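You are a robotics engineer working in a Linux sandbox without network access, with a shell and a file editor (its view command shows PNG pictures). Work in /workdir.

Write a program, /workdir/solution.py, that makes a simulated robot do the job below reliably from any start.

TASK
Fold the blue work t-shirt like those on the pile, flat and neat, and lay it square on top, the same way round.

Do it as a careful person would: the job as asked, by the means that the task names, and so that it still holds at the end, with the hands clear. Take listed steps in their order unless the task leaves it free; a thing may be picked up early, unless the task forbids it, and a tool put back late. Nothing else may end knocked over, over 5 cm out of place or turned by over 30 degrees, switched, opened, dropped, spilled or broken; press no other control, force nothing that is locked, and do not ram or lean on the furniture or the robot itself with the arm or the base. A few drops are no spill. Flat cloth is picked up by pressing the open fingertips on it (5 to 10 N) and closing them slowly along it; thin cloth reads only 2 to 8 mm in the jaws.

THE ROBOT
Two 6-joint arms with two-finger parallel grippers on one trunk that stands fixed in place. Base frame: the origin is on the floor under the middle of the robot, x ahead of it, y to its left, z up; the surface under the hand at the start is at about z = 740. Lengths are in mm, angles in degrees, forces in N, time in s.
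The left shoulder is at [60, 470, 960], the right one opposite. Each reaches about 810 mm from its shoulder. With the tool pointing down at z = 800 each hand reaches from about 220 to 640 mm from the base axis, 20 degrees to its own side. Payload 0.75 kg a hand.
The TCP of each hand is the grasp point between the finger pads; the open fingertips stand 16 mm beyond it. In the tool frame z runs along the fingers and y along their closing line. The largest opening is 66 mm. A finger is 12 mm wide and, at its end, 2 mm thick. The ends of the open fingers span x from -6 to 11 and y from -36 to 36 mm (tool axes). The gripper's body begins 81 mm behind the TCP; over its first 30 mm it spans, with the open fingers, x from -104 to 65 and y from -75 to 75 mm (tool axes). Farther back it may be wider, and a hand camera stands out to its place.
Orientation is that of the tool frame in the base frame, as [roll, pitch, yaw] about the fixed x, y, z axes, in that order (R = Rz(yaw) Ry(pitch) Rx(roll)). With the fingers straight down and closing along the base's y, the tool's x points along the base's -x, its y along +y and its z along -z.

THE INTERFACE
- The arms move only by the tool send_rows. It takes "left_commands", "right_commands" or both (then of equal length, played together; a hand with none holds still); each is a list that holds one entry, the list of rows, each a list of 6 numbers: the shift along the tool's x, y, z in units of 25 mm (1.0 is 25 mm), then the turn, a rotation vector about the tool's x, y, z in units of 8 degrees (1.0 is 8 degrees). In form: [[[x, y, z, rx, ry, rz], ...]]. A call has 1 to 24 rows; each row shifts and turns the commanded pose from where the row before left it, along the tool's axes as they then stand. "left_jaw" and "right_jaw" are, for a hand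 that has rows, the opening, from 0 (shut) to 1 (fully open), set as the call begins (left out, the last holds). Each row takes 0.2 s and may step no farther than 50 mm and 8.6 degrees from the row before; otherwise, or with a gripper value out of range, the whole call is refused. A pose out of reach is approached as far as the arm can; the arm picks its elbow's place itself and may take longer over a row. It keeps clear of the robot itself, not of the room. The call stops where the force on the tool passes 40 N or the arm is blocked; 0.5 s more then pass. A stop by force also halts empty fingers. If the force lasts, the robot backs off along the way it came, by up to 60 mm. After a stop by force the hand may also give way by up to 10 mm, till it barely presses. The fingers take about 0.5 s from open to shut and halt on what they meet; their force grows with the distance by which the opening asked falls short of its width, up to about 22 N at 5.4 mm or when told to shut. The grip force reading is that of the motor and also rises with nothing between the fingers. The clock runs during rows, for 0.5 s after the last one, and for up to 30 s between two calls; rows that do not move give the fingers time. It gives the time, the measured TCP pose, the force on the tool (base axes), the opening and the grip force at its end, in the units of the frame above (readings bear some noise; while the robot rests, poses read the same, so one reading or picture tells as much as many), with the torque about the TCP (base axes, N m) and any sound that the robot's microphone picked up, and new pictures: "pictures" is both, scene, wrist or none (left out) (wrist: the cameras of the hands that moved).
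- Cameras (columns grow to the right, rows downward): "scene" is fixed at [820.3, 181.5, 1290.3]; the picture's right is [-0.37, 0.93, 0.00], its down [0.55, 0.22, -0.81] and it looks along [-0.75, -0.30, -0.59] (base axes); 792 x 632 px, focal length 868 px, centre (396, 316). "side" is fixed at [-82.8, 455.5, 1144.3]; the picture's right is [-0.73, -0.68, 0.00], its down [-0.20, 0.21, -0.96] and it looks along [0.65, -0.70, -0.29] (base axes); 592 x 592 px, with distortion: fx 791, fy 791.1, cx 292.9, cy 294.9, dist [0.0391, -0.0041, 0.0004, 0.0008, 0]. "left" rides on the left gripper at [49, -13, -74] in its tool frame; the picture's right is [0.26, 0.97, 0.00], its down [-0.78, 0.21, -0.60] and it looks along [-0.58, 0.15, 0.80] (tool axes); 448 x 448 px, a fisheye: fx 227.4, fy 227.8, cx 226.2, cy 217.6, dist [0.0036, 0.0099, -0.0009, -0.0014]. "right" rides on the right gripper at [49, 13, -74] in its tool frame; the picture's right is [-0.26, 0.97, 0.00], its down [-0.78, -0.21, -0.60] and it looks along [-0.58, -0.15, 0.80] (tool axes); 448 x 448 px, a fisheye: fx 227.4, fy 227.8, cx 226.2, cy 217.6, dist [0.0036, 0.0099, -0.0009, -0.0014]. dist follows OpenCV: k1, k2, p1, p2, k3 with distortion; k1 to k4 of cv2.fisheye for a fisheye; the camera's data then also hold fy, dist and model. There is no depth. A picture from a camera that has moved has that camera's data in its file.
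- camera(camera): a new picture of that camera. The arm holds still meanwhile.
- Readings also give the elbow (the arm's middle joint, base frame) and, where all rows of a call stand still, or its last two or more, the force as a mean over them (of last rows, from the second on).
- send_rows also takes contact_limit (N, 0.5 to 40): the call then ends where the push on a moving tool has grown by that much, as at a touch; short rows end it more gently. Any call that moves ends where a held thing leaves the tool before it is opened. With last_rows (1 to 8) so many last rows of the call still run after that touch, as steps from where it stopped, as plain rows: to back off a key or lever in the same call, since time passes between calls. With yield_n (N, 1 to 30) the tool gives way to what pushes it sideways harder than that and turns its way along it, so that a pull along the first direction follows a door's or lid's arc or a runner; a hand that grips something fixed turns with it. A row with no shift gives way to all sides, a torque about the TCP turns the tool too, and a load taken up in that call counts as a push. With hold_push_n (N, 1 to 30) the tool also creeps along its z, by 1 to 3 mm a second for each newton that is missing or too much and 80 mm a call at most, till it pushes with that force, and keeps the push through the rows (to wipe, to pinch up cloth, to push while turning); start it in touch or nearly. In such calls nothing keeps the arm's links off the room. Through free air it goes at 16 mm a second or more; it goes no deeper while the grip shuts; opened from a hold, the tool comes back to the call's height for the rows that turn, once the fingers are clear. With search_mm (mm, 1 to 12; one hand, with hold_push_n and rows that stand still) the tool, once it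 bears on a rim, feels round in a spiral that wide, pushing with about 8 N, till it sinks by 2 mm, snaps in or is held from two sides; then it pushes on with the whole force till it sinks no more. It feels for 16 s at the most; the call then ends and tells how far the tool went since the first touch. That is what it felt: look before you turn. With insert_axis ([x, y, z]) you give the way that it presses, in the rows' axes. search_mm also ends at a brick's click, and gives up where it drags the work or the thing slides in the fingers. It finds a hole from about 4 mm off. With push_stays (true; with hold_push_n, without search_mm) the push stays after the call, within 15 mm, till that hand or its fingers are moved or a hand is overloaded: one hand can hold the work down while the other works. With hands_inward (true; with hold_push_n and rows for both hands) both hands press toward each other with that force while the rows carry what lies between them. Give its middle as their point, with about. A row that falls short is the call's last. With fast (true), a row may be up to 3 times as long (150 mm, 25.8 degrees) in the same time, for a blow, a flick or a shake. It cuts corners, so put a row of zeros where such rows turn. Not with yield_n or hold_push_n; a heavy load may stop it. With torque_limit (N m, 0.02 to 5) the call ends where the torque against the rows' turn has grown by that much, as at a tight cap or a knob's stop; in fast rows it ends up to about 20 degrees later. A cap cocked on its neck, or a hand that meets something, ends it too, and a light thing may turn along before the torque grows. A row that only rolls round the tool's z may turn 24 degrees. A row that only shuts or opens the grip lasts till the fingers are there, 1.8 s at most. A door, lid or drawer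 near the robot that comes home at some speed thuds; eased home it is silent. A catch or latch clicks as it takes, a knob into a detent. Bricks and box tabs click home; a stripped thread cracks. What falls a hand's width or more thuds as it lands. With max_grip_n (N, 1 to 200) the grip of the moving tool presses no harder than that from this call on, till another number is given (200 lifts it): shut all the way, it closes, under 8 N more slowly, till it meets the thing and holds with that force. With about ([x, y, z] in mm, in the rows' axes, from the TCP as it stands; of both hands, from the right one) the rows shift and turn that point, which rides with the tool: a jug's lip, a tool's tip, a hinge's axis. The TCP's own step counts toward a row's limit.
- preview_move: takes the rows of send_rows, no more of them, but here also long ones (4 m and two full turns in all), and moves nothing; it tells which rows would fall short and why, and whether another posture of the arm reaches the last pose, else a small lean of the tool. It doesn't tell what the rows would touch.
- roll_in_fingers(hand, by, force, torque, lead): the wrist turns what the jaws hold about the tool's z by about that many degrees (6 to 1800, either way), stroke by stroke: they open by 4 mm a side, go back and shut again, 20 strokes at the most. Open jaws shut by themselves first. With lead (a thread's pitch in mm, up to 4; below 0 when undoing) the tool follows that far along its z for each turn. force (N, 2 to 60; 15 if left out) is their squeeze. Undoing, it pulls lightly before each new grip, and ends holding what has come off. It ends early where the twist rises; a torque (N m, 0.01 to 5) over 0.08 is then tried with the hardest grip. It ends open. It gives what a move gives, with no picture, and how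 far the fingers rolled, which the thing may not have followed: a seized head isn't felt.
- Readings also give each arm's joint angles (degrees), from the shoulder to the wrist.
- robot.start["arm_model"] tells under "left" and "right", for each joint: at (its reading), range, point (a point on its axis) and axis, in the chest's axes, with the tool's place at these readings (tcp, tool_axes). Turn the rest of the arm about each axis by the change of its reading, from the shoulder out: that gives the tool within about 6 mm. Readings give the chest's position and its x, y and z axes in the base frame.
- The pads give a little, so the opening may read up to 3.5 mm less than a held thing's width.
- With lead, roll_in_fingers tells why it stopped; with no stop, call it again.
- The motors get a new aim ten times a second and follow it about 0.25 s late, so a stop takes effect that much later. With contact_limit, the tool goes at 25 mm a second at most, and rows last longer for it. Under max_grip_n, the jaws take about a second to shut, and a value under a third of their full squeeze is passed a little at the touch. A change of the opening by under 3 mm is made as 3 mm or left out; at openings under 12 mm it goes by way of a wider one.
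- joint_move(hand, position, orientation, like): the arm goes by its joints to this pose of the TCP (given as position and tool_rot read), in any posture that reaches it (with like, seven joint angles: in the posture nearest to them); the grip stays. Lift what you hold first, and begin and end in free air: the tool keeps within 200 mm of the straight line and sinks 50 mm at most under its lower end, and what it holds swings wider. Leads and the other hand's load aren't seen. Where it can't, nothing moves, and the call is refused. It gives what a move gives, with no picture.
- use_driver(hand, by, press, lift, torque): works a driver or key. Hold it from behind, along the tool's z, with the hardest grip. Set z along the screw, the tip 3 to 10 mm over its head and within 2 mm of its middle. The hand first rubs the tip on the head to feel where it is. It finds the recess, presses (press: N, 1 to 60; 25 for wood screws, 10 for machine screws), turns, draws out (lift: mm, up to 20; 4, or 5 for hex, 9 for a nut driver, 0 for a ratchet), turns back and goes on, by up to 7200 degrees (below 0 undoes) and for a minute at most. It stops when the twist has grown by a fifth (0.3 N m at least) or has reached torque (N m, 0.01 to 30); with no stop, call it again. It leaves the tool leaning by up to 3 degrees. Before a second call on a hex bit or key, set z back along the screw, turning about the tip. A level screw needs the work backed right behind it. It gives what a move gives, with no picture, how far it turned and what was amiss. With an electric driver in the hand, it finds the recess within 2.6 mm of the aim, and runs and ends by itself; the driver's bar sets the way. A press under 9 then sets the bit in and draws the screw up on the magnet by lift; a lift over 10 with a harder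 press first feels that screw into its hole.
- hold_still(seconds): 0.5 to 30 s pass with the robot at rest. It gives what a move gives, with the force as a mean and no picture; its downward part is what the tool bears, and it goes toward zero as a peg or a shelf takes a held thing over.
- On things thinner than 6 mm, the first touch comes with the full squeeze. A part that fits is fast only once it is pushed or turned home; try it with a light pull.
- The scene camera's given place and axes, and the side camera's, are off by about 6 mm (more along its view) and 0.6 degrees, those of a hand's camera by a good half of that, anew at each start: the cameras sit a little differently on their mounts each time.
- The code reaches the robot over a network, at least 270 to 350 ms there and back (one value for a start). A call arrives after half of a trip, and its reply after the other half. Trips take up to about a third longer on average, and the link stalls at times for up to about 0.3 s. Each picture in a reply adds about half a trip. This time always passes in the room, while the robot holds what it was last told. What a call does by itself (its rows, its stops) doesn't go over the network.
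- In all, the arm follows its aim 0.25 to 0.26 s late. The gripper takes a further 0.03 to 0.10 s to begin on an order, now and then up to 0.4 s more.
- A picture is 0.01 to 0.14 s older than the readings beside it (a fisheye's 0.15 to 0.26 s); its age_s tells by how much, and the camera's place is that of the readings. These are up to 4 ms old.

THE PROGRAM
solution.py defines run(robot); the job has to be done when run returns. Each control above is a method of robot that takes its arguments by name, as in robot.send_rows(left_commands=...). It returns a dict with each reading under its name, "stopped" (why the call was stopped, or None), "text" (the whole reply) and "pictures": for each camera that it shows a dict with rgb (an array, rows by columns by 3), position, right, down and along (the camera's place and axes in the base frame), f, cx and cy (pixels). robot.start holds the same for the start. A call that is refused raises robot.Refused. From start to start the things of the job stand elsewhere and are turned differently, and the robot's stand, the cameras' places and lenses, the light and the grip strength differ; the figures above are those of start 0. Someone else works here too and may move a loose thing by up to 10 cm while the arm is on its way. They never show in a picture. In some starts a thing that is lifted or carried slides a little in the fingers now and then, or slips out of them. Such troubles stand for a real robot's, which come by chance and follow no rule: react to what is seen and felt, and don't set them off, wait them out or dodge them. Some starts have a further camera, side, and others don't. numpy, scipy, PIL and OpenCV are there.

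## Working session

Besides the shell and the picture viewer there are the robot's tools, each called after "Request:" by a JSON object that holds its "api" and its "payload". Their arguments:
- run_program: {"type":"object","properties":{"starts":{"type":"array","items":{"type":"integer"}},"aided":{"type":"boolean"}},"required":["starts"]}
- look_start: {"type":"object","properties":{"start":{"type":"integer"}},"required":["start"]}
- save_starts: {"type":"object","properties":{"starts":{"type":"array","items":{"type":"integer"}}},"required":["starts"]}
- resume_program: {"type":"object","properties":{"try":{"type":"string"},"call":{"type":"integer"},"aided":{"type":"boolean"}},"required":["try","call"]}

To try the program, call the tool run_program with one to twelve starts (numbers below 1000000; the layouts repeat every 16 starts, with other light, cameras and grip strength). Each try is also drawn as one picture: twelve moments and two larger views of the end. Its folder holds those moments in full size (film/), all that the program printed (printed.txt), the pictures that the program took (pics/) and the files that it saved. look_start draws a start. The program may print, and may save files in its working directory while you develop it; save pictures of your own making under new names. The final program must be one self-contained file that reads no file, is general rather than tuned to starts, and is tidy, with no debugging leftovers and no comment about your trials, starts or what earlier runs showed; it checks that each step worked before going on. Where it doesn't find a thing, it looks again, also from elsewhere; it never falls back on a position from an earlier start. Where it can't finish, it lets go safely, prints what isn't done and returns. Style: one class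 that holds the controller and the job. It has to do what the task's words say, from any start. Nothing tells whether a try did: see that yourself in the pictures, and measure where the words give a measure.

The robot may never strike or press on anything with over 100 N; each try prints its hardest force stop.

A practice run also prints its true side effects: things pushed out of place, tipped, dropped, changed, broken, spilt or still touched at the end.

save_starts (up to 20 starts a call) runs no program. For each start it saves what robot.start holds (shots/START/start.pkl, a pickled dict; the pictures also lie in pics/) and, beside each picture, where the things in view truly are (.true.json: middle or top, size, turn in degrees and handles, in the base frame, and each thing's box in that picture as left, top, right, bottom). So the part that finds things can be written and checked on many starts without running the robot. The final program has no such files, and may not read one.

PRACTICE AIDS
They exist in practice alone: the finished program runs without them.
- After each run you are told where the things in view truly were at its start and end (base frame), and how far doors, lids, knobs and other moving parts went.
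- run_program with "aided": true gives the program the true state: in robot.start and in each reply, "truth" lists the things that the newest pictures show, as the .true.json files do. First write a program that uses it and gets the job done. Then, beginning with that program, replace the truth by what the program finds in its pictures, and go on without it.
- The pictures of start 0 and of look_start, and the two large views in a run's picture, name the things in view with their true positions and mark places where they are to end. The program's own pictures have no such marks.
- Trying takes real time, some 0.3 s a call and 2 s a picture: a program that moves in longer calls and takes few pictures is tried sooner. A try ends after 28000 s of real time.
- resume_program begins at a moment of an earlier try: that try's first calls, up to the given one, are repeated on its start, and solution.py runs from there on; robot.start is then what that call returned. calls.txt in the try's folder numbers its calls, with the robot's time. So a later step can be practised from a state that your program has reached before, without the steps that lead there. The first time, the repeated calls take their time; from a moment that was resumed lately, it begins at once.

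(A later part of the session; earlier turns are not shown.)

View /workdir/tmp/o.jpg

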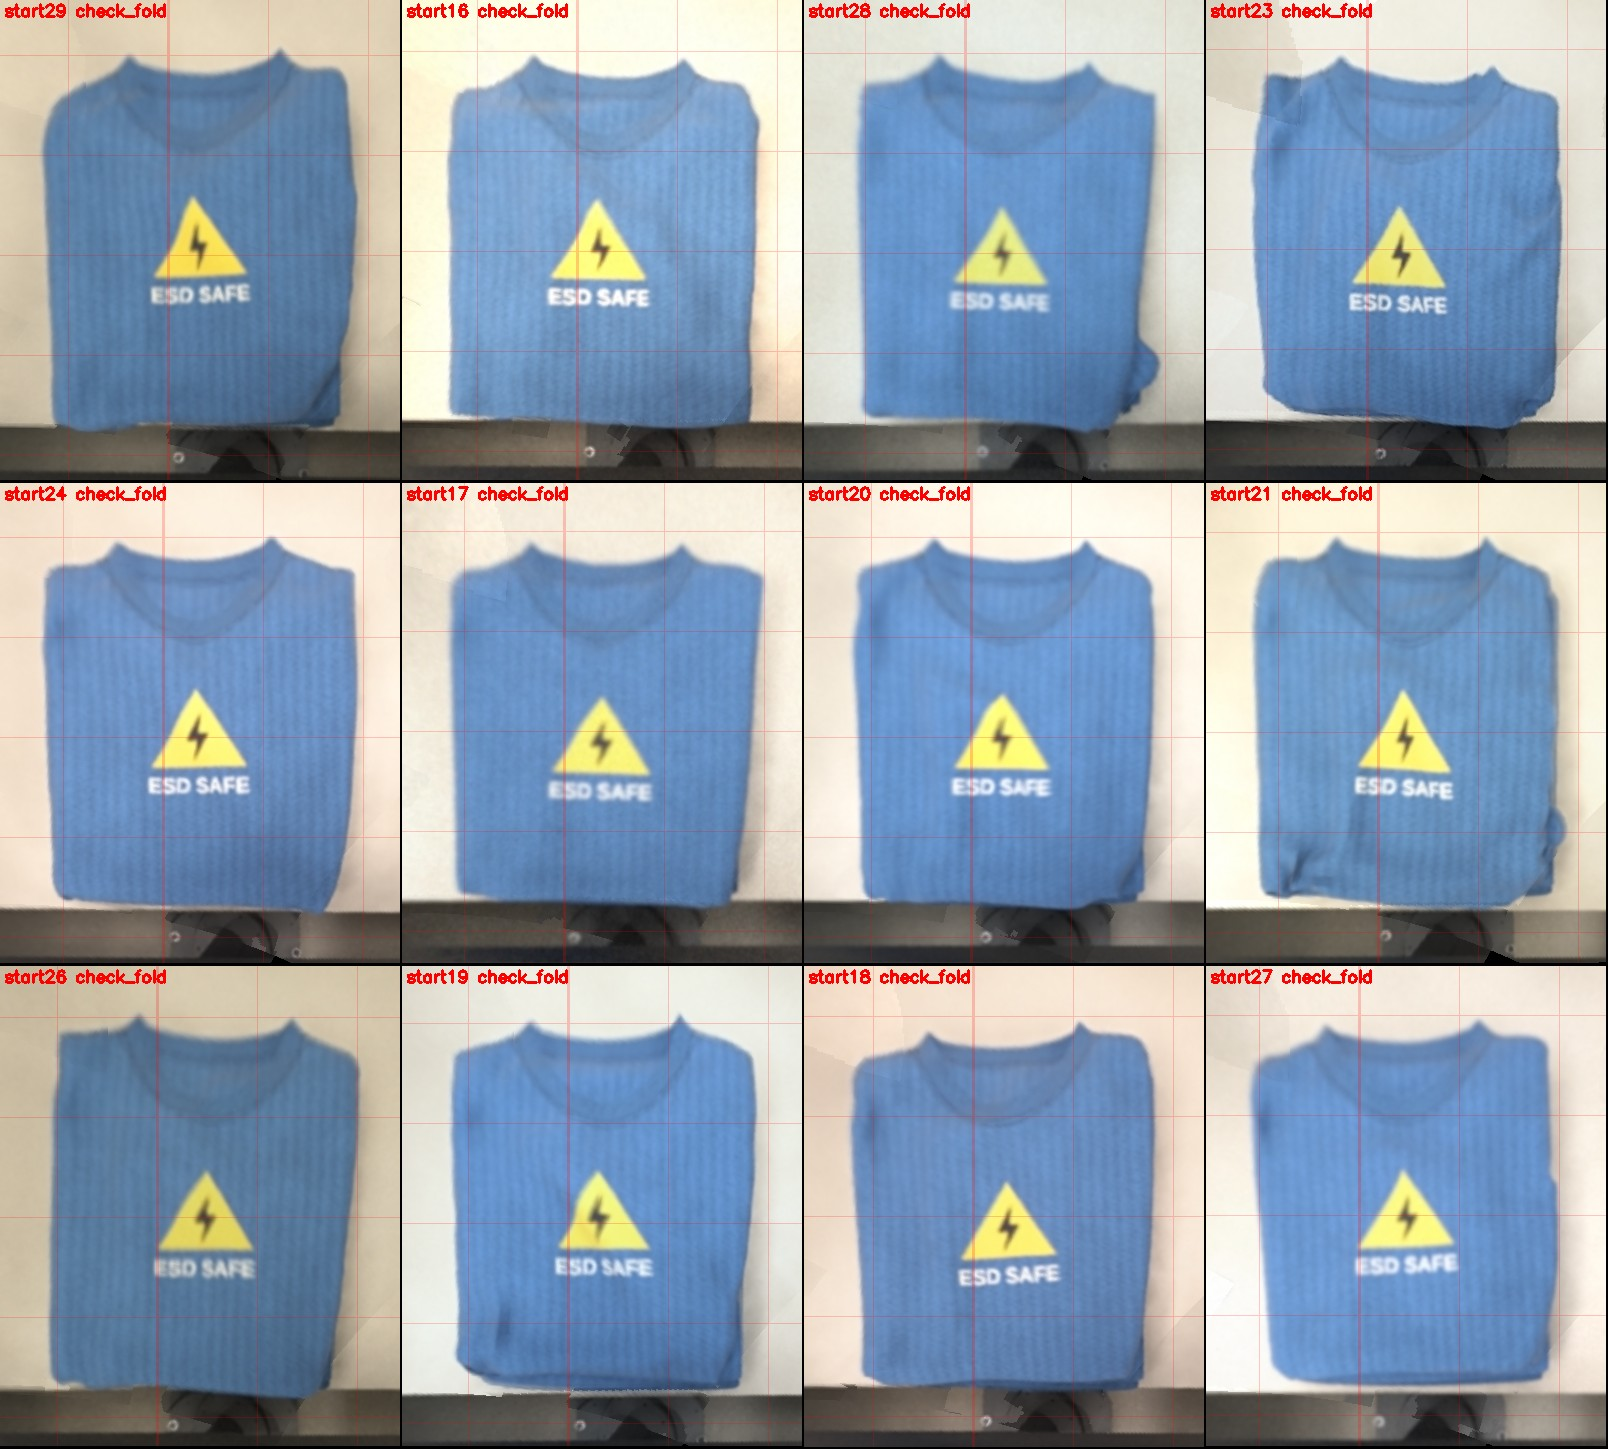

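```bash
cd /workdir && for k in 20 21 16 23 18; do echo "== $k"; awk '/NOTE checked/{f=1} f' runs/028_start$k/log.txt | grep -v "^STATE" | python3 -c "
import sys,re,ast
for l in sys.stdin:
    if l.startswith('TRUTH'):
        T=ast.literal_eval(l[l.index('{'):]); print('     ',l.split()[1],T.get('centre'),T.get('yaw'),T.get('neck'),T['t'])
    elif 'look' not in l and not l.startswith('LAY'): print(l.rstrip()[:170].replace('slide_pile/push_pile',''))
"; done
```

```text
== 20
NOTE checked {'beyond': array([ 0. , 14.6,  6.5,  7.1]), 'offset': array([ 8.4, -5.2]), 'turn': np.float64(0.6)}
     #101 t=255.9 l tip=[389.4 139.1 878.3] err=[-2.   2.2  1.9] lean=18 F=[-3.9  3.5  1.3] w=65.9 g=0.0 q=[ 20.  97.  16.  57. -58.]
     #101 t=255.9 r tip=[ 382.  -377.4 1078.8] err=[ 2.   2.6 -1.2] lean=1 F=[7.1 1.6 3.6] w=65.9 g=0.0 q=[-4. 88. -4. 99. 14.]
     #102 t=257.9 l tip=[394.6 134.1 751.8] err=[ 3.2 -2.8  5.4] lean=18 F=[-0.4 -0.7  2.8] w=65.9 g=0.1 q=[ 34. 101.  23.  38. -68.]
     #103 t=262.0 l tip=[ 390.6 -104.6  746.4] err=[2.9 3.3 0. ] lean=22 F=[-7.2 13.3  3.6] w=65.9 g=0.2 q=[ 65.  41.   3.  56. -12.]
     #104 t=264.3 l tip=[370.7 -64.2 857.6] err=[ -2.7   1.1 -18.8] lean=16 F=[ 1.  -1.4 -3.3] w=65.9 g=0.0 q=[ 49.  49.   3.  70. -12.]
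NOTE pushed {'hand': 'left', 'last': (13, 33), 'lever': 18, 'bow': 20, 'expect': array([ 450.7, -238.6]), 'angle': np.float64(18.7)}
FOUND put_pile_back/slide_pile:pile mark=[ 434.5 -247.4] top=795.8 ang=17.4 tri=15.9 low=-157 high=204 sides=[-144.   146.3] L=361 W=290 mid=[ 456.8 -241.6] cpu=0.3
      shirt [429.0, -249.0, 791.0] None [609.0, -199.0, 781.0] 269.6
      upper [442.0, -237.0, 769.0] -71.0 None 269.6
      lower [435.0, -241.0, 750.0] -73.0 None 269.6
NOTE pile {'middle': array([ 450.7, -246.7]), 'angle': np.float64(15.3)}
     #107 t=274.6 l tip=[ 379.1  378.8 1072.9] err=[-0.9 -1.2 -7.1] lean=1 F=[ 0.2 -0.5 -3.4] w=65.9 g=0.1 q=[ -4.  89.  -1. 100.  18.]
     #107 t=274.6 r tip=[406.9 -81.1 882.8] err=[3.6 0.4 2.8] lean=18 F=[-6.5 -9.8 -1.6] w=65.9 g=0.0 q=[ 47.  49. -19.  98. 127.]
     #108 t=276.4 r tip=[408.5 -77.3 756.7] err=[5.3 4.2 6.6] lean=18 F=[0.8 1.7 2. ] w=65.9 g=0.1 q=[ 56.  56. -19.  82. 132.]
     #109 t=279.9 r tip=[ 453.6 -252.8  749.7] err=[-1.9  5.4 -6.3] lean=18 F=[ 6.7  6.2 -5.7] w=65.9 g=0.0 q=[ 41.  89. -24.  61. 120.]
     #110 t=282.1 r tip=[ 443.3 -216.4  876.5] err=[ 0.6 -1.5 -9.5] lean=18 F=[ 0.7 -0.5 -3.4] w=65.9 g=0.1 q=[ 31.  79. -21.  81. 117.]
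NOTE pushed {'hand': 'right', 'last': (10, 20), 'lever': 2, 'bow': 10, 'expect': array([ 498.4, -395.5]), 'angle': np.float64(16.5)}
FOUND put_pile_back/slide_pile:pile mark=[ 475.6 -409.2] top=796.2 ang=14.6 tri=12.8 low=-157 high=204 sides=[-145.2  144.8] L=362 W=290 mid=[ 498.5 -403.1] cpu=0.3
      shirt [471.0, -411.0, 791.0] None [653.0, -371.0, 781.0] 290.3
      upper [483.0, -396.0, 769.0] -74.0 None 290.3
      lower [476.0, -398.0, 750.0] -76.0 None 282.1
NOTE pile {'middle': array([ 491.8, -409.5]), 'angle': np.float64(12.2)}
     #113 t=293.9 l tip=[ 379.4  379.1 1076.4] err=[-0.6 -0.9 -3.6] lean=1 F=[ 1.3  0.5 -0.9] w=65.9 g=0.0 q=[ -5.  88.  -1. 100.  18.]
     #113 t=293.9 r tip=[ 476.5 -234.9  882.3] err=[1.8 2.3 2.2] lean=18 F=[-6.9 -5.6 -0.7] w=65.9 g=0.0 q=[ 33.  74. -21.  83. 116.]
     #114 t=295.7 r tip=[ 480.3 -231.7  756.5] err=[5.5 5.6 6.5] lean=17 F=[1.3 1.9 3. ] w=65.9 g=0.1 q=[ 45.  78. -22.  67. 122.]
     #115 t=298.4 r tip=[ 515.5 -351.5  755.4] err=[0.4 5.5 0.1] lean=18 F=[-2.4 -0.4  0. ] w=65.9 g=0.1 q=[ 42.  85. -24.  62. 116.]
     #116 t=300.6 r tip=[ 510.5 -311.5  872.8] err=[ -0.6   0.7 -12.5] lean=18 F=[ 0.7 -0.1 -3.3] w=65.9 g=0.1 q=[ 34.  74. -21.  82. 114.]
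NOTE pushed {'hand': 'right', 'last': (6, 9), 'lever': -20, 'bow': 5, 'expect': array([ 508.8, -502.2]), 'angle': np.float64(5.3)}
FOUND put_pile_back/slide_pile:pile mark=[ 481.4 -515.8] top=796.5 ang=3.0 tri=1.3 low=-157 high=204 sides=[-145.5  142.5] L=362 W=288 mid=[ 504.6 -513.1] cpu=0.3
      shirt [477.0, -520.0, 791.0] None [664.0, -516.0, 781.0] 309.2
      upper [492.0, -503.0, 769.0] -85.0 None 309.2
      lower [476.0, -398.0, 750.0] -76.0 None 282.1
NOTE pile {'middle': array([ 497.2, -519.3]), 'angle': np.float64(0.7)}
     #119 t=312.8 l tip=[ 379.1  379.4 1077.5] err=[-0.9 -0.6 -2.5] lean=1 F=[ 2.  -1.   0.1] w=65.9 g=0.0 q=[ -5.  88.  -1. 100.  18.]
     #119 t=312.8 r tip=[ 518.7 -343.9  881.2] err=[0.8 3.1 1.2] lean=17 F=[-7.6 -3.7 -0.3] w=65.9 g=0.0 q=[ 32.  76. -21.  82. 114.]
     #120 t=314.7 r tip=[ 523.7 -342.2  756.5] err=[5.8 4.8 6.4] lean=17 F=[ 1.  -0.4  1.8] w=65.9 g=0.1 q=[ 44.  80. -23.  66. 120.]
     #121 t=316.6 r tip=[ 521.8 -381.5  750.7] err=[-2.2  8.5 -5.3] lean=18 F=[-2.7 -1.4 -1.5] w=65.9 g=0.5 q=[ 44.  83. -24.  64. 118.]
     #122 t=318.8 r tip=[ 524.3 -345.3  873.8] err=[ -0.9  -0.3 -12.2] lean=18 F=[ 0.2  0.7 -3.6] w=65.9 g=0.0 q=[ 35.  72. -21.  84. 115.]
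NOTE pushed {'hand': 'right', 'last': (2, 3), 'lever': -23, 'bow': 1, 'expect': array([ 497.2, -533.2]), 'angle': np.float64(-1.5)}
FOUND put_pile_back/slide_pile:pile mark=[ 471.3 -544.7] top=796.8 ang=-1.2 tri=-3.4 low=-158 high=205 sides=[-146.   140.5] L=363 W=286 mid=[ 495.  -542.4] cpu=0.2
      shirt [467.0, -550.0, 791.0] None [653.0, -561.0, 781.0] 327.5
      upper [484.0, -532.0, 769.0] -90.0 None 327.5
      lower [476.0, -398.0, 750.0] -76.0 None 282.1
NOTE pile {'middle': array([ 486.8, -549.4]), 'angle': np.float64(-3.9)}
put_pile_back            #125 t=329.8 l tip=[ 379.2  379.6 1077.8] err=[-0.8 -0.4 -2.2] lean=1 F=[ 0.7 -0.9  0.9] w=65.9 g=0.1 q=[ -5.  88.  -1. 100.  18.]
put_pile_back            #125 t=329.8 r tip=[ 382.9 -377.5 1078.5] err=[ 2.9  2.5 -1.5] lean=1 F=[5.7 2.6 3.3] w=65.9 g=0.0 q=[-3. 87. -4. 99. 14.]
== 21
NOTE checked {'beyond': array([ 7.4, 16.9, -6. ,  3.5]), 'offset': array([ -2. , -10.8]), 'turn': np.float64(-2.1)}
     #101 t=258.8 l tip=[406.3 143.  886.1] err=[-2.3  3.8  4.2] lean=18 F=[-5.5  4.2  0.6] w=65.6 g=0.1 q=[ 21.  94.  18.  54. -60.]
     #101 t=258.8 r tip=[ 383.  -377.8 1078.4] err=[ 3.   2.2 -1.6] lean=0 F=[7.  2.3 3. ] w=66.0 g=0.1 q=[-4. 88. -3. 95. 18.]
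     #102 t=260.6 l tip=[410.7 136.  760.1] err=[ 2.1 -3.2  8.3] lean=19 F=[ 0.9 -0.6  2.3] w=65.6 g=0.0 q=[ 35.  98.  26.  36. -70.]
     #103 t=264.7 l tip=[408.7 -92.6 754. ] err=[3.8 3.6 2.1] lean=22 F=[-8.5 13.   3.4] w=65.6 g=0.0 q=[ 65.  40.  10.  53. -25.]
     #104 t=267.0 l tip=[391.7 -49.3 863.6] err=[ -3.5   3.  -18.2] lean=16 F=[ 0.2 -0.6 -3.8] w=65.6 g=0.0 q=[ 49.  49.   9.  66. -24.]
NOTE pushed {'hand': 'left', 'last': (13, 39), 'lever': 5, 'bow': 14, 'expect': array([ 442.2, -239.2]), 'angle': np.float64(12.5)}
FOUND put_pile_back/slide_pile:pile mark=[ 413.  -236.7] top=789.6 ang=11.8 tri=7.2 low=-159 high=205 sides=[-146.8  144. ] L=364 W=291 mid=[ 435.2 -230.6] cpu=0.3
      shirt [428.0, -240.0, 792.0] None [606.0, -209.0, 781.0] 272.4
      upper [449.0, -235.0, 769.0] -78.0 None 272.4
      lower [443.0, -242.0, 750.0] -79.0 None 272.4
NOTE pile {'middle': array([ 441.5, -241.1]), 'angle': np.float64(9.3)}
     #107 t=277.5 l tip=[ 378.1  380.3 1074.3] err=[-1.9  0.3 -5.7] lean=1 F=[ 1.1 -1.2 -3.6] w=65.6 g=0.0 q=[-4. 89.  2. 94. 16.]
     #107 t=277.5 r tip=[412.5 -68.9 884. ] err=[ 1.2 -0.9  2.3] lean=18 F=[ -7.6 -10.4  -0.8] w=66.0 g=0.1 q=[ 51.  40. -17.  98. 136.]
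     #108 t=279.3 r tip=[414.6 -65.3 757.2] err=[3.3 2.8 5.6] lean=18 F=[0.5 2.9 2.1] w=66.0 g=0.0 q=[ 62.  45. -17.  85. 139.]
     #109 t=284.1 r tip=[ 464.2 -335.3  750.5] err=[-1.9  6.2 -5.6] lean=18 F=[ 2.7  2.2 -4.6] w=66.0 g=0.0 q=[ 36.  98. -25.  52. 122.]
     #110 t=286.4 r tip=[ 456.1 -299.5  875.6] err=[ -1.5  -2.3 -10.5] lean=18 F=[ 0.4  0.4 -3.7] w=66.0 g=0.1 q=[ 25.  90. -21.  73. 119.]
NOTE pushed {'hand': 'right', 'last': (16, 26), 'lever': 2, 'bow': 9, 'expect': array([ 495.4, -486.2]), 'angle': np.float64(10.8)}
FOUND put_pile_back/slide_pile:pile mark=[ 464.4 -494.2] top=789.5 ang=10.6 tri=6.4 low=-159 high=206 sides=[-147.3  143.9] L=365 W=291 mid=[ 487.  -488.2] cpu=0.3
      shirt [478.0, -494.0, 792.0] None [657.0, -465.0, 781.0] 294.8
      upper [498.0, -481.0, 769.0] -79.0 None 294.8
      lower [491.0, -486.0, 750.0] -80.0 None 294.8
NOTE pile {'middle': array([ 492.8, -499.1]), 'angle': np.float64(8.5)}
     #113 t=298.4 l tip=[ 377.7  380.6 1078.5] err=[-2.3  0.6 -1.5] lean=1 F=[-0.4 -0.1 -1.3] w=65.6 g=0.0 q=[-5. 89.  2. 95. 16.]
     #113 t=298.4 r tip=[ 468.6 -322.8  883.9] err=[-2.1  1.9  2.2] lean=18 F=[-5.7 -3.2  0.8] w=66.0 g=0.1 q=[ 24.  89. -21.  73. 118.]
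     #114 t=300.2 r tip=[ 473.5 -321.   755. ] err=[2.8 3.7 3.4] lean=18 F=[1.8 0.8 2.3] w=66.0 g=0.0 q=[ 38.  94. -24.  54. 125.]
     #115 t=302.9 r tip=[ 491.  -431.1  751.6] err=[-1.1  5.5 -0.1] lean=17 F=[-6.  -0.9  1.6] w=66.0 g=0.1 q=[ 35.  99. -27.  48. 114.]
     #116 t=305.1 r tip=[ 484.9 -391.9  872.3] err=[-1.5  0.1 -9.3] lean=18 F=[ 1.   0.6 -4. ] w=66.0 g=0.2 q=[ 24.  92. -22.  69. 111.]
NOTE pushed {'hand': 'right', 'last': (6, 10), 'lever': -4, 'bow': 5, 'expect': array([ 506.9, -583.7]), 'angle': np.float64(7.3)}
FOUND put_pile_back/slide_pile:pile mark=[ 473.3 -594.6] top=789.3 ang=7.8 tri=2.7 low=-159 high=208 sides=[-147.4  144.8] L=367 W=292 mid=[ 497.6 -590. ] cpu=0.3
      shirt [487.0, -594.0, 792.0] None [668.0, -577.0, 781.0] 313.5
      upper [508.0, -578.0, 769.0] -83.0 None 313.5
      lower [501.0, -582.0, 750.0] -84.0 None 313.5
NOTE pile {'middle': array([ 501.3, -601.3]), 'angle': np.float64(4.8)}
     #119 t=317.2 l tip=[ 377.7  381.2 1079.7] err=[-2.3  1.2 -0.3] lean=1 F=[ 1.  -0.1 -1.4] w=65.6 g=0.1 q=[-5. 89.  2. 95. 16.]
     #119 t=317.2 r tip=[ 540.6 -418.2  883.2] err=[-2.2  3.3  1.6] lean=17 F=[-7.7 -2.9 -0.1] w=66.0 g=0.0 q=[ 31.  78. -21.  74. 106.]
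     #120 t=319.1 r tip=[ 545.2 -417.1  756. ] err=[2.4 4.4 4.3] lean=17 F=[ 1.4 -0.3  2.2] w=66.0 g=0.1 q=[ 43.  83. -24.  57. 113.]
     #121 t=321.0 r tip=[ 560.1 -470.5  752.9] err=[-0.4  8.8  0.3] lean=17 F=[-8.5 -1.   1.5] w=66.0 g=0.1 q=[ 45.  79. -24.  59. 110.]
     #122 t=323.2 r tip=[ 560.8 -433.1  867.5] err=[ -0.2   1.2 -15.1] lean=18 F=[ 0.8  0.1 -3.4] w=66.0 g=0.0 q=[ 38.  69. -21.  78. 108.]
NOTE pushed {'hand': 'right', 'last': (2, 3), 'lever': -56, 'bow': 0, 'expect': array([ 502.3, -626.4]), 'angle': np.float64(-0.7)}
FOUND put_pile_back/slide_pile:pile mark=[ 466.3 -632.1] top=789.2 ang=-1.0 tri=-4.8 low=-159 high=207 sides=[-147.1  144.3] L=366 W=291 mid=[ 490.4 -631.1] cpu=0.3
      shirt [480.0, -633.0, 792.0] None [662.0, -640.0, 781.0] 331.9
      upper [504.0, -618.0, 769.0] -90.0 None 331.9
      lower [498.0, -615.0, 750.0] -90.0 None 331.9
NOTE pile {'middle': array([ 493.2, -642.4]), 'angle': np.float64(-2.7)}
put_pile_back            #125 t=334.5 l tip=[ 377.3  381.4 1080.5] err=[-2.7  1.4  0.5] lean=1 F=[ 0.9  0.  -0.2] w=65.6 g=0.0 q=[-5. 89.  2. 95. 16.]
put_pile_back            #125 t=334.5 r tip=[ 381.9 -379.4 1076.9] err=[ 1.9  0.6 -3.1] lean=0 F=[7.7 2.8 3.6] w=66.0 g=0.1 q=[-4. 88. -3. 95. 18.]
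== 16
NOTE checked {'beyond': array([ 3.2, 23.5,  1.7,  2.2]), 'offset': array([ 12.9, -13.6]), 'turn': np.float64(0.8)}
     #103 t=253.5 l tip=[404.1 139.9 882.7] err=[-2.6  0.9  2.6] lean=18 F=[-5.6  3.9  1.1] w=65.8 g=0.0 q=[ 22.  93.  14.  58. -65.]
     #103 t=253.5 r tip=[ 382.4 -377.8 1078.1] err=[ 2.4  2.2 -1.9] lean=1 F=[7.7 1.9 3.5] w=65.8 g=0.1 q=[-4. 88. -2. 96. 16.]
     #104 t=255.4 l tip=[410.8 133.7 756.3] err=[ 4.  -5.2  6.2] lean=18 F=[ 1.  -1.3  2.9] w=65.8 g=0.0 q=[ 36.  97.  21.  41. -75.]
     #105 t=259.4 l tip=[407.1 -90.2 750.7] err=[5.3 4.1 0.6] lean=22 F=[-3.5  7.7  2.4] w=65.8 g=0.1 q=[ 65.  40.   7.  57. -35.]
     #106 t=261.7 l tip=[394.6 -47.7 861. ] err=[ -2.7   1.8 -19.1] lean=17 F=[ 0.5 -1.2 -4.3] w=65.8 g=0.1 q=[ 50.  46.   7.  72. -36.]
NOTE pushed {'hand': 'left', 'last': (13, 33), 'lever': 4, 'bow': 6, 'expect': array([ 420.9, -238.6]), 'angle': np.float64(5.8)}
FOUND put_pile_back/slide_pile:pile mark=[ 412.5 -226.3] top=793.5 ang=6.8 tri=8.0 low=-167 high=197 sides=[-146.5  152. ] L=363 W=299 mid=[ 427.9 -227.3] cpu=0.3
      shirt [407.0, -228.0, 790.0] None [593.0, -205.0, 781.0] 267.0
      upper [427.0, -234.0, 769.0] -81.0 None 267.0
      lower [420.0, -230.0, 750.0] -83.0 None 267.0
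NOTE pile {'middle': array([ 425.9, -237.5]), 'angle': np.float64(7.2)}
     #109 t=272.3 l tip=[ 381.4  378.3 1071.3] err=[ 1.4 -1.7 -8.7] lean=1 F=[ 0.2 -0.1 -3.8] w=65.8 g=0.0 q=[-3. 88. -2. 98. 12.]
     #109 t=272.3 r tip=[413.9 -67.3 886.3] err=[ 3.3 -2.8  7.2] lean=16 F=[-3.4 -5.7  0.7] w=65.8 g=0.0 q=[ 50.  41. -16.  98. 137.]
     #110 t=274.1 r tip=[417.5 -62.5 755.1] err=[6.9 2.  6. ] lean=18 F=[-2.1 -4.   2.4] w=65.8 g=0.1 q=[ 64.  41. -15.  88. 138.]
     #111 t=277.6 r tip=[ 437.7 -243.4  749.3] err=[-0.3  5.4 -5.8] lean=18 F=[ 6.6  7.2 -3.5] w=65.7 g=0.0 q=[ 41.  88. -19.  62. 133.]
     #112 t=279.9 r tip=[ 437.5 -206.4  876.8] err=[ 2.3 -2.5 -8.3] lean=19 F=[ 0.7 -0.5 -4.2] w=65.8 g=0.0 q=[ 34.  74. -17.  84. 131.]
NOTE pushed {'hand': 'right', 'last': (10, 20), 'lever': -6, 'bow': 0, 'expect': array([ 440.3, -394.5]), 'angle': np.float64(3.5)}
FOUND put_pile_back/slide_pile:pile mark=[ 428.3 -384.5] top=793.7 ang=2.2 tri=3.0 low=-167 high=197 sides=[-147.3  152.2] L=364 W=299 mid=[ 443.2 -386.5] cpu=0.3
      shirt [423.0, -385.0, 790.0] None [611.0, -377.0, 781.0] 288.4
      upper [443.0, -393.0, 769.0] -86.0 None 288.4
      lower [436.0, -388.0, 750.0] -87.0 None 288.4
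NOTE pile {'middle': array([ 440.7, -396.8]), 'angle': np.float64(2.2)}
     #115 t=292.1 l tip=[ 381.8  378.9 1075.3] err=[ 1.8 -1.1 -4.7] lean=1 F=[ 1.7 -1.7 -1.7] w=65.8 g=0.0 q=[-4. 88. -2. 99. 12.]
     #115 t=292.1 r tip=[ 437.3 -224.7  883.8] err=[ 0.5 -1.4  4.7] lean=18 F=[-5.8 -6.2 -0.3] w=65.8 g=0.1 q=[ 30.  79. -17.  82. 130.]
     #116 t=294.0 r tip=[ 440.9 -220.7  754.4] err=[4.1 2.6 5.3] lean=18 F=[-3.4 -2.8  2.3] w=65.8 g=0.1 q=[ 43.  83. -18.  66. 135.]
     #117 t=297.2 r tip=[ 448.1 -381.6  751.5] err=[ 2.   9.1 -3.6] lean=18 F=[ 6.2  3.9 -1.8] w=65.8 g=0.2 q=[ 33. 104. -24.  51. 124.]
     #118 t=299.5 r tip=[ 445.4 -347.3  875.5] err=[-0.1 -1.7 -9.6] lean=18 F=[ 0.1 -0.1 -3.8] w=65.8 g=0.1 q=[ 21.  96. -20.  72. 122.]
NOTE pushed {'hand': 'right', 'last': (9, 10), 'lever': -3, 'bow': 1, 'expect': array([ 445.4, -536.2]), 'angle': np.float64(0.8)}
FOUND put_pile_back/slide_pile:pile mark=[ 433.8 -523.2] top=793.9 ang=-1.0 tri=1.1 low=-167 high=197 sides=[-146.   150.8] L=364 W=297 mid=[ 448.8 -525.8] cpu=0.3
      shirt [429.0, -523.0, 790.0] None [617.0, -523.0, 781.0] 307.9
      upper [448.0, -531.0, 769.0] -88.0 None 307.9
      lower [441.0, -526.0, 750.0] -90.0 None 307.9
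NOTE pile {'middle': array([ 445.8, -535.9]), 'angle': np.float64(0.3)}
put_pile_back            #121 t=310.1 l tip=[ 381.5  379.1 1076.6] err=[ 1.5 -0.9 -3.4] lean=0 F=[ 1.6 -0.1  0.4] w=65.8 g=0.1 q=[-4. 88. -2. 99. 12.]
put_pile_back            #121 t=310.1 r tip=[ 383.3 -380.  1080.6] err=[3.3 0.  0.6] lean=1 F=[6.9 2.3 3.8] w=65.8 g=0.1 q=[-3. 87. -2. 97. 15.]
== 23
NOTE checked {'beyond': array([ 6. , 14.9, -1. , 11.7]), 'offset': array([ 3.8, -7. ]), 'turn': np.float64(-0.8)}
     #99 t=251.0 l tip=[405.  133.7 886.5] err=[-1.5  1.   2.2] lean=18 F=[-5.7  2.8  0.6] w=65.8 g=0.0 q=[ 22.  92.  20.  57. -63.]
     #99 t=251.0 r tip=[ 381.7 -377.7 1079.8] err=[ 1.7  2.3 -0.2] lean=0 F=[6.8 2.7 3.3] w=66.0 g=0.0 q=[-3. 87. -2. 97. 15.]
     #100 t=252.9 l tip=[410.  129.  761.6] err=[ 3.5 -3.7  7.3] lean=19 F=[ 0.3 -1.6  2.2] w=65.8 g=0.0 q=[ 36.  97.  27.  39. -73.]
     #101 t=256.8 l tip=[403.1 -85.3 757.5] err=[4.5 2.7 3.2] lean=20 F=[-7.2  9.8  2.7] w=65.8 g=1.0 q=[ 64.  40.  12.  58. -32.]
     #102 t=259.1 l tip=[388.8 -42.1 867.6] err=[ -2.9   1.5 -16.7] lean=17 F=[ 1.9 -2.2 -3.3] w=65.8 g=0.0 q=[ 47.  52.  12.  67. -32.]
NOTE pushed {'hand': 'left', 'last': (12, 35), 'lever': 5, 'bow': 11, 'expect': array([ 426. , -230.2]), 'angle': np.float64(8.8)}
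FOUND put_pile_back/slide_pile:pile mark=[ 403.3 -234.6] top=793.8 ang=8.0 tri=5.8 low=-154 high=203 sides=[-143.4  155.3] L=357 W=299 mid=[ 428.5 -237.1] cpu=0.2
      shirt [411.0, -242.0, 792.0] None [589.0, -219.0, 781.0] 264.5
      upper [429.0, -229.0, 769.0] -81.0 None 264.5
      lower [422.0, -226.0, 750.0] -82.0 None 264.5
NOTE pile {'middle': array([ 424.6, -238.6]), 'angle': np.float64(6.7)}
     #105 t=269.7 l tip=[ 380.2  379.5 1072.2] err=[ 0.2 -0.5 -7.8] lean=1 F=[ 1.   0.  -3.2] w=65.8 g=0.1 q=[-4. 89.  4. 97. 12.]
     #105 t=269.7 r tip=[406.5 -67.6 885.2] err=[ 4.3 -0.2  2.4] lean=18 F=[ -6.6 -10.8  -1. ] w=66.0 g=0.1 q=[ 52.  39. -16. 102. 136.]
     #106 t=271.5 r tip=[408.8 -65.7 758.4] err=[6.5 1.6 5.7] lean=18 F=[0.1 0.8 2.1] w=66.0 g=0.1 q=[ 61.  46. -15.  86. 139.]
     #107 t=275.6 r tip=[ 433.7 -292.6  757.3] err=[ 0.7  2.9 -1.4] lean=18 F=[ 6.  5. -4.] w=66.0 g=0.0 q=[ 36.  98. -23.  56. 127.]
     #108 t=277.9 r tip=[ 428.7 -252.1  881.1] err=[ 2.3 -1.2 -7.7] lean=19 F=[ 0.1 -0.3 -4. ] w=66.0 g=0.1 q=[ 26.  87. -19.  78. 124.]
NOTE pushed {'hand': 'right', 'last': (13, 23), 'lever': 2, 'bow': 7, 'expect': array([ 456.5, -438.2]), 'angle': np.float64(8.4)}
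FOUND put_pile_back/slide_pile:pile mark=[ 437.5 -438.9] top=793.8 ang=7.8 tri=5.6 low=-153 high=203 sides=[-144.8  154.6] L=355 W=299 mid=[ 462.9 -440.4] cpu=0.3
      shirt [445.0, -448.0, 792.0] None [623.0, -425.0, 781.0] 286.2
      upper [463.0, -435.0, 769.0] -81.0 None 286.2
      lower [456.0, -431.0, 750.0] -82.0 None 286.2
NOTE pile {'middle': array([ 458.8, -443. ]), 'angle': np.float64(6.4)}
     #111 t=289.7 l tip=[ 380.6  379.9 1076.7] err=[ 0.6 -0.1 -3.3] lean=1 F=[ 1.8 -0.7 -0.2] w=65.8 g=0.1 q=[-4. 88.  4. 97. 12.]
     #111 t=289.7 r tip=[ 455.9 -269.2  888. ] err=[1.1 0.5 5.3] lean=18 F=[-4.9 -3.8  0.3] w=66.0 g=0.1 q=[ 27.  84. -19.  78. 122.]
     #112 t=291.5 r tip=[ 460.9 -266.5  759. ] err=[6.1 3.2 6.2] lean=18 F=[1.9 0.8 2.3] w=66.0 g=0.0 q=[ 40.  88. -21.  61. 128.]
     #113 t=294.8 r tip=[ 486.4 -427.   755.9] err=[ 0.9  6.3 -1. ] lean=18 F=[ 1.5  2.2 -1.7] w=66.0 g=0.0 q=[ 36.  97. -24.  54. 118.]
     #114 t=297.0 r tip=[ 485.7 -388.9  879.7] err=[-0.7 -0.6 -7.2] lean=18 F=[-0.1  0.1 -3.5] w=66.0 g=0.1 q=[ 25.  89. -20.  75. 115.]
NOTE pushed {'hand': 'right', 'last': (9, 10), 'lever': -15, 'bow': 1, 'expect': array([ 467.1, -577.6]), 'angle': np.float64(-1.2)}
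FOUND put_pile_back/slide_pile:pile mark=[ 445.8 -572.8] top=793.8 ang=-1.6 tri=-3.2 low=-154 high=202 sides=[-145.1  150.8] L=357 W=296 mid=[ 469.5 -576.3] cpu=0.3
      shirt [452.0, -585.0, 792.0] None [631.0, -589.0, 781.0] 305.8
      upper [471.0, -574.0, 769.0] -90.0 None 305.8
      lower [465.0, -570.0, 750.0] -91.0 None 305.8
NOTE pile {'middle': array([ 466.2, -580.1]), 'angle': np.float64(-2.4)}
put_pile_back            #117 t=308.3 l tip=[ 380.1  380.6 1078.2] err=[ 0.1  0.6 -1.8] lean=1 F=[ 1.4 -0.2 -0.3] w=65.8 g=0.0 q=[-4. 88.  4. 97. 12.]
put_pile_back            #117 t=308.3 r tip=[ 383.3 -377.9 1078.3] err=[ 3.3  2.1 -1.7] lean=0 F=[7.4 2.3 3.7] w=66.0 g=0.1 q=[-3. 87. -2. 97. 15.]
== 18
NOTE checked {'beyond': array([ 1.4, 14.6,  4.4,  7.4]), 'offset': array([ 1.9, -0.2]), 'turn': np.float64(0.8)}
     #97 t=240.1 l tip=[396.8 141.1 881. ] err=[-1.2  1.3  1.8] lean=18 F=[-4.   4.2  1. ] w=66.1 g=0.0 q=[ 20.  96.  16.  56. -58.]
     #97 t=240.1 r tip=[ 380.6 -378.8 1077. ] err=[ 0.6  1.2 -3. ] lean=1 F=[7.3 1.7 2.8] w=66.1 g=0.0 q=[-4. 88.  1. 96. 15.]
     #98 t=242.0 l tip=[399.4 136.6 755.6] err=[ 1.4 -3.2  6.4] lean=19 F=[0.2 0.5 3. ] w=66.1 g=0.1 q=[ 34. 100.  23.  38. -68.]
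     #99 t=246.1 l tip=[406.6 -95.1 750.4] err=[4.1 1.6 1.3] lean=23 F=[-3.3  5.6  2.6] w=66.1 g=0.0 q=[ 65.  40.   8.  56. -31.]
     #100 t=248.4 l tip=[393.9 -50.1 860.3] err=[ -3.5   1.9 -18.8] lean=17 F=[ 1.7 -3.4 -3.8] w=66.1 g=0.1 q=[ 51.  46.   8.  72. -31.]
NOTE pushed {'hand': 'left', 'last': (13, 32), 'lever': 4, 'bow': 5, 'expect': array([ 422.2, -241. ]), 'angle': np.float64(6.4)}
FOUND put_pile_back/slide_pile:pile mark=[ 404.7 -249. ] top=793.5 ang=7.8 tri=8.5 low=-152 high=206 sides=[-148.9  141.9] L=358 W=291 mid=[ 431.2 -241.8] cpu=0.3
      shirt [419.0, -241.0, 791.0] None [591.0, -223.0, 781.0] 253.8
      upper [427.0, -236.0, 769.0] -83.0 None 253.8
      lower [420.0, -240.0, 750.0] -85.0 None 253.8
NOTE pile {'middle': array([ 427. , -245.1]), 'angle': np.float64(7.7)}
     #103 t=259.1 l tip=[ 380.5  380.6 1072. ] err=[ 0.5  0.6 -8. ] lean=1 F=[ 1.7 -1.3 -3.7] w=66.1 g=0.1 q=[-4. 88. -1. 98. 16.]
     #103 t=259.1 r tip=[409.1 -73.  885. ] err=[-0.9 -0.7  4.5] lean=17 F=[ -6.6 -11.3  -1. ] w=66.1 g=0.0 q=[ 50.  42. -13. 100. 135.]
     #104 t=261.0 r tip=[409.7 -67.6 757.4] err=[-0.3  4.6  6.9] lean=17 F=[ 1.1 -0.1  1.2] w=66.1 g=0.1 q=[ 60.  48. -12.  84. 139.]
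     #105 t=264.2 r tip=[ 431.8 -234.3  749.6] err=[-4.8  6.2 -7. ] lean=18 F=[ 6.8  7.1 -5.3] w=66.1 g=0.1 q=[ 42.  87. -16.  63. 133.]
     #106 t=266.5 r tip=[ 429.5 -196.5  875.5] err=[ -3.7  -0.9 -11. ] lean=19 F=[ 1.3 -0.3 -3.5] w=66.1 g=0.0 q=[ 34.  74. -14.  85. 131.]
NOTE pushed {'hand': 'right', 'last': (9, 19), 'lever': -6, 'bow': -1, 'expect': array([ 441.6, -386.1]), 'angle': np.float64(4.4)}
FOUND put_pile_back/slide_pile:pile mark=[ 420.1 -392.5] top=793.6 ang=4.2 tri=5.0 low=-151 high=205 sides=[-149.3  142.1] L=356 W=291 mid=[ 446.7 -387. ] cpu=0.4
      shirt [434.0, -386.0, 791.0] None [608.0, -378.0, 781.0] 275.1
      upper [443.0, -377.0, 769.0] -86.0 None 275.1
      lower [436.0, -380.0, 750.0] -88.0 None 275.1
NOTE pile {'middle': array([ 442.5, -390. ]), 'angle': np.float64(4.2)}
     #109 t=278.9 l tip=[ 381.   381.1 1076.2] err=[ 1.   1.1 -3.8] lean=1 F=[ 1.2 -0.4  0.1] w=66.1 g=0.0 q=[-4. 88. -1. 99. 16.]
     #109 t=278.9 r tip=[ 428.5 -212.9  883.9] err=[-4.7  3.7  3.3] lean=17 F=[-6.2 -4.6 -0.6] w=66.1 g=0.1 q=[ 30.  79. -14.  82. 130.]
     #110 t=280.7 r tip=[ 433.3 -210.6  756.5] err=[0.2 6.  6. ] lean=17 F=[-1.1 -0.3  3.3] w=66.1 g=0.0 q=[ 42.  84. -15.  65. 135.]
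     #111 t=284.1 r tip=[ 443.4 -374.5  750.9] err=[-3.3  7.4 -5.6] lean=17 F=[ 6.9  4.1 -3.4] w=65.9 g=0.1 q=[ 33. 105. -21.  51. 124.]
     #112 t=286.4 r tip=[ 441.  -335.   878.9] err=[-3.8  2.  -7.6] lean=18 F=[ 0.2 -0.1 -4.2] w=66.1 g=0.1 q=[ 21.  96. -16.  73. 121.]
NOTE pushed {'hand': 'right', 'last': (9, 10), 'lever': -3, 'bow': 0, 'expect': array([ 449.8, -527.6]), 'angle': np.float64(2.5)}
FOUND put_pile_back/slide_pile:pile mark=[ 430.  -537.2] top=793.7 ang=3.2 tri=3.2 low=-152 high=205 sides=[-150.1  142.1] L=357 W=292 mid=[ 456.6 -531.8] cpu=0.3
      shirt [445.0, -530.0, 790.0] None [618.0, -526.0, 781.0] 294.9
      upper [452.0, -518.0, 769.0] -88.0 None 294.9
      lower [445.0, -520.0, 750.0] -90.0 None 294.9
NOTE pile {'middle': array([ 452.5, -535.4]), 'angle': np.float64(2.4)}
put_pile_back            #115 t=297.0 l tip=[ 380.8  381.3 1077.4] err=[ 0.8  1.3 -2.6] lean=1 F=[ 0.8 -0.9 -0.4] w=66.1 g=0.1 q=[-4. 88. -1. 99. 16.]
put_pile_back            #115 t=297.0 r tip=[ 380.3 -377.3 1077.7] err=[ 0.3  2.7 -2.3] lean=1 F=[6.8 3.  3.3] w=66.1 g=0.0 q=[-4. 88.  1. 97. 15.]
```

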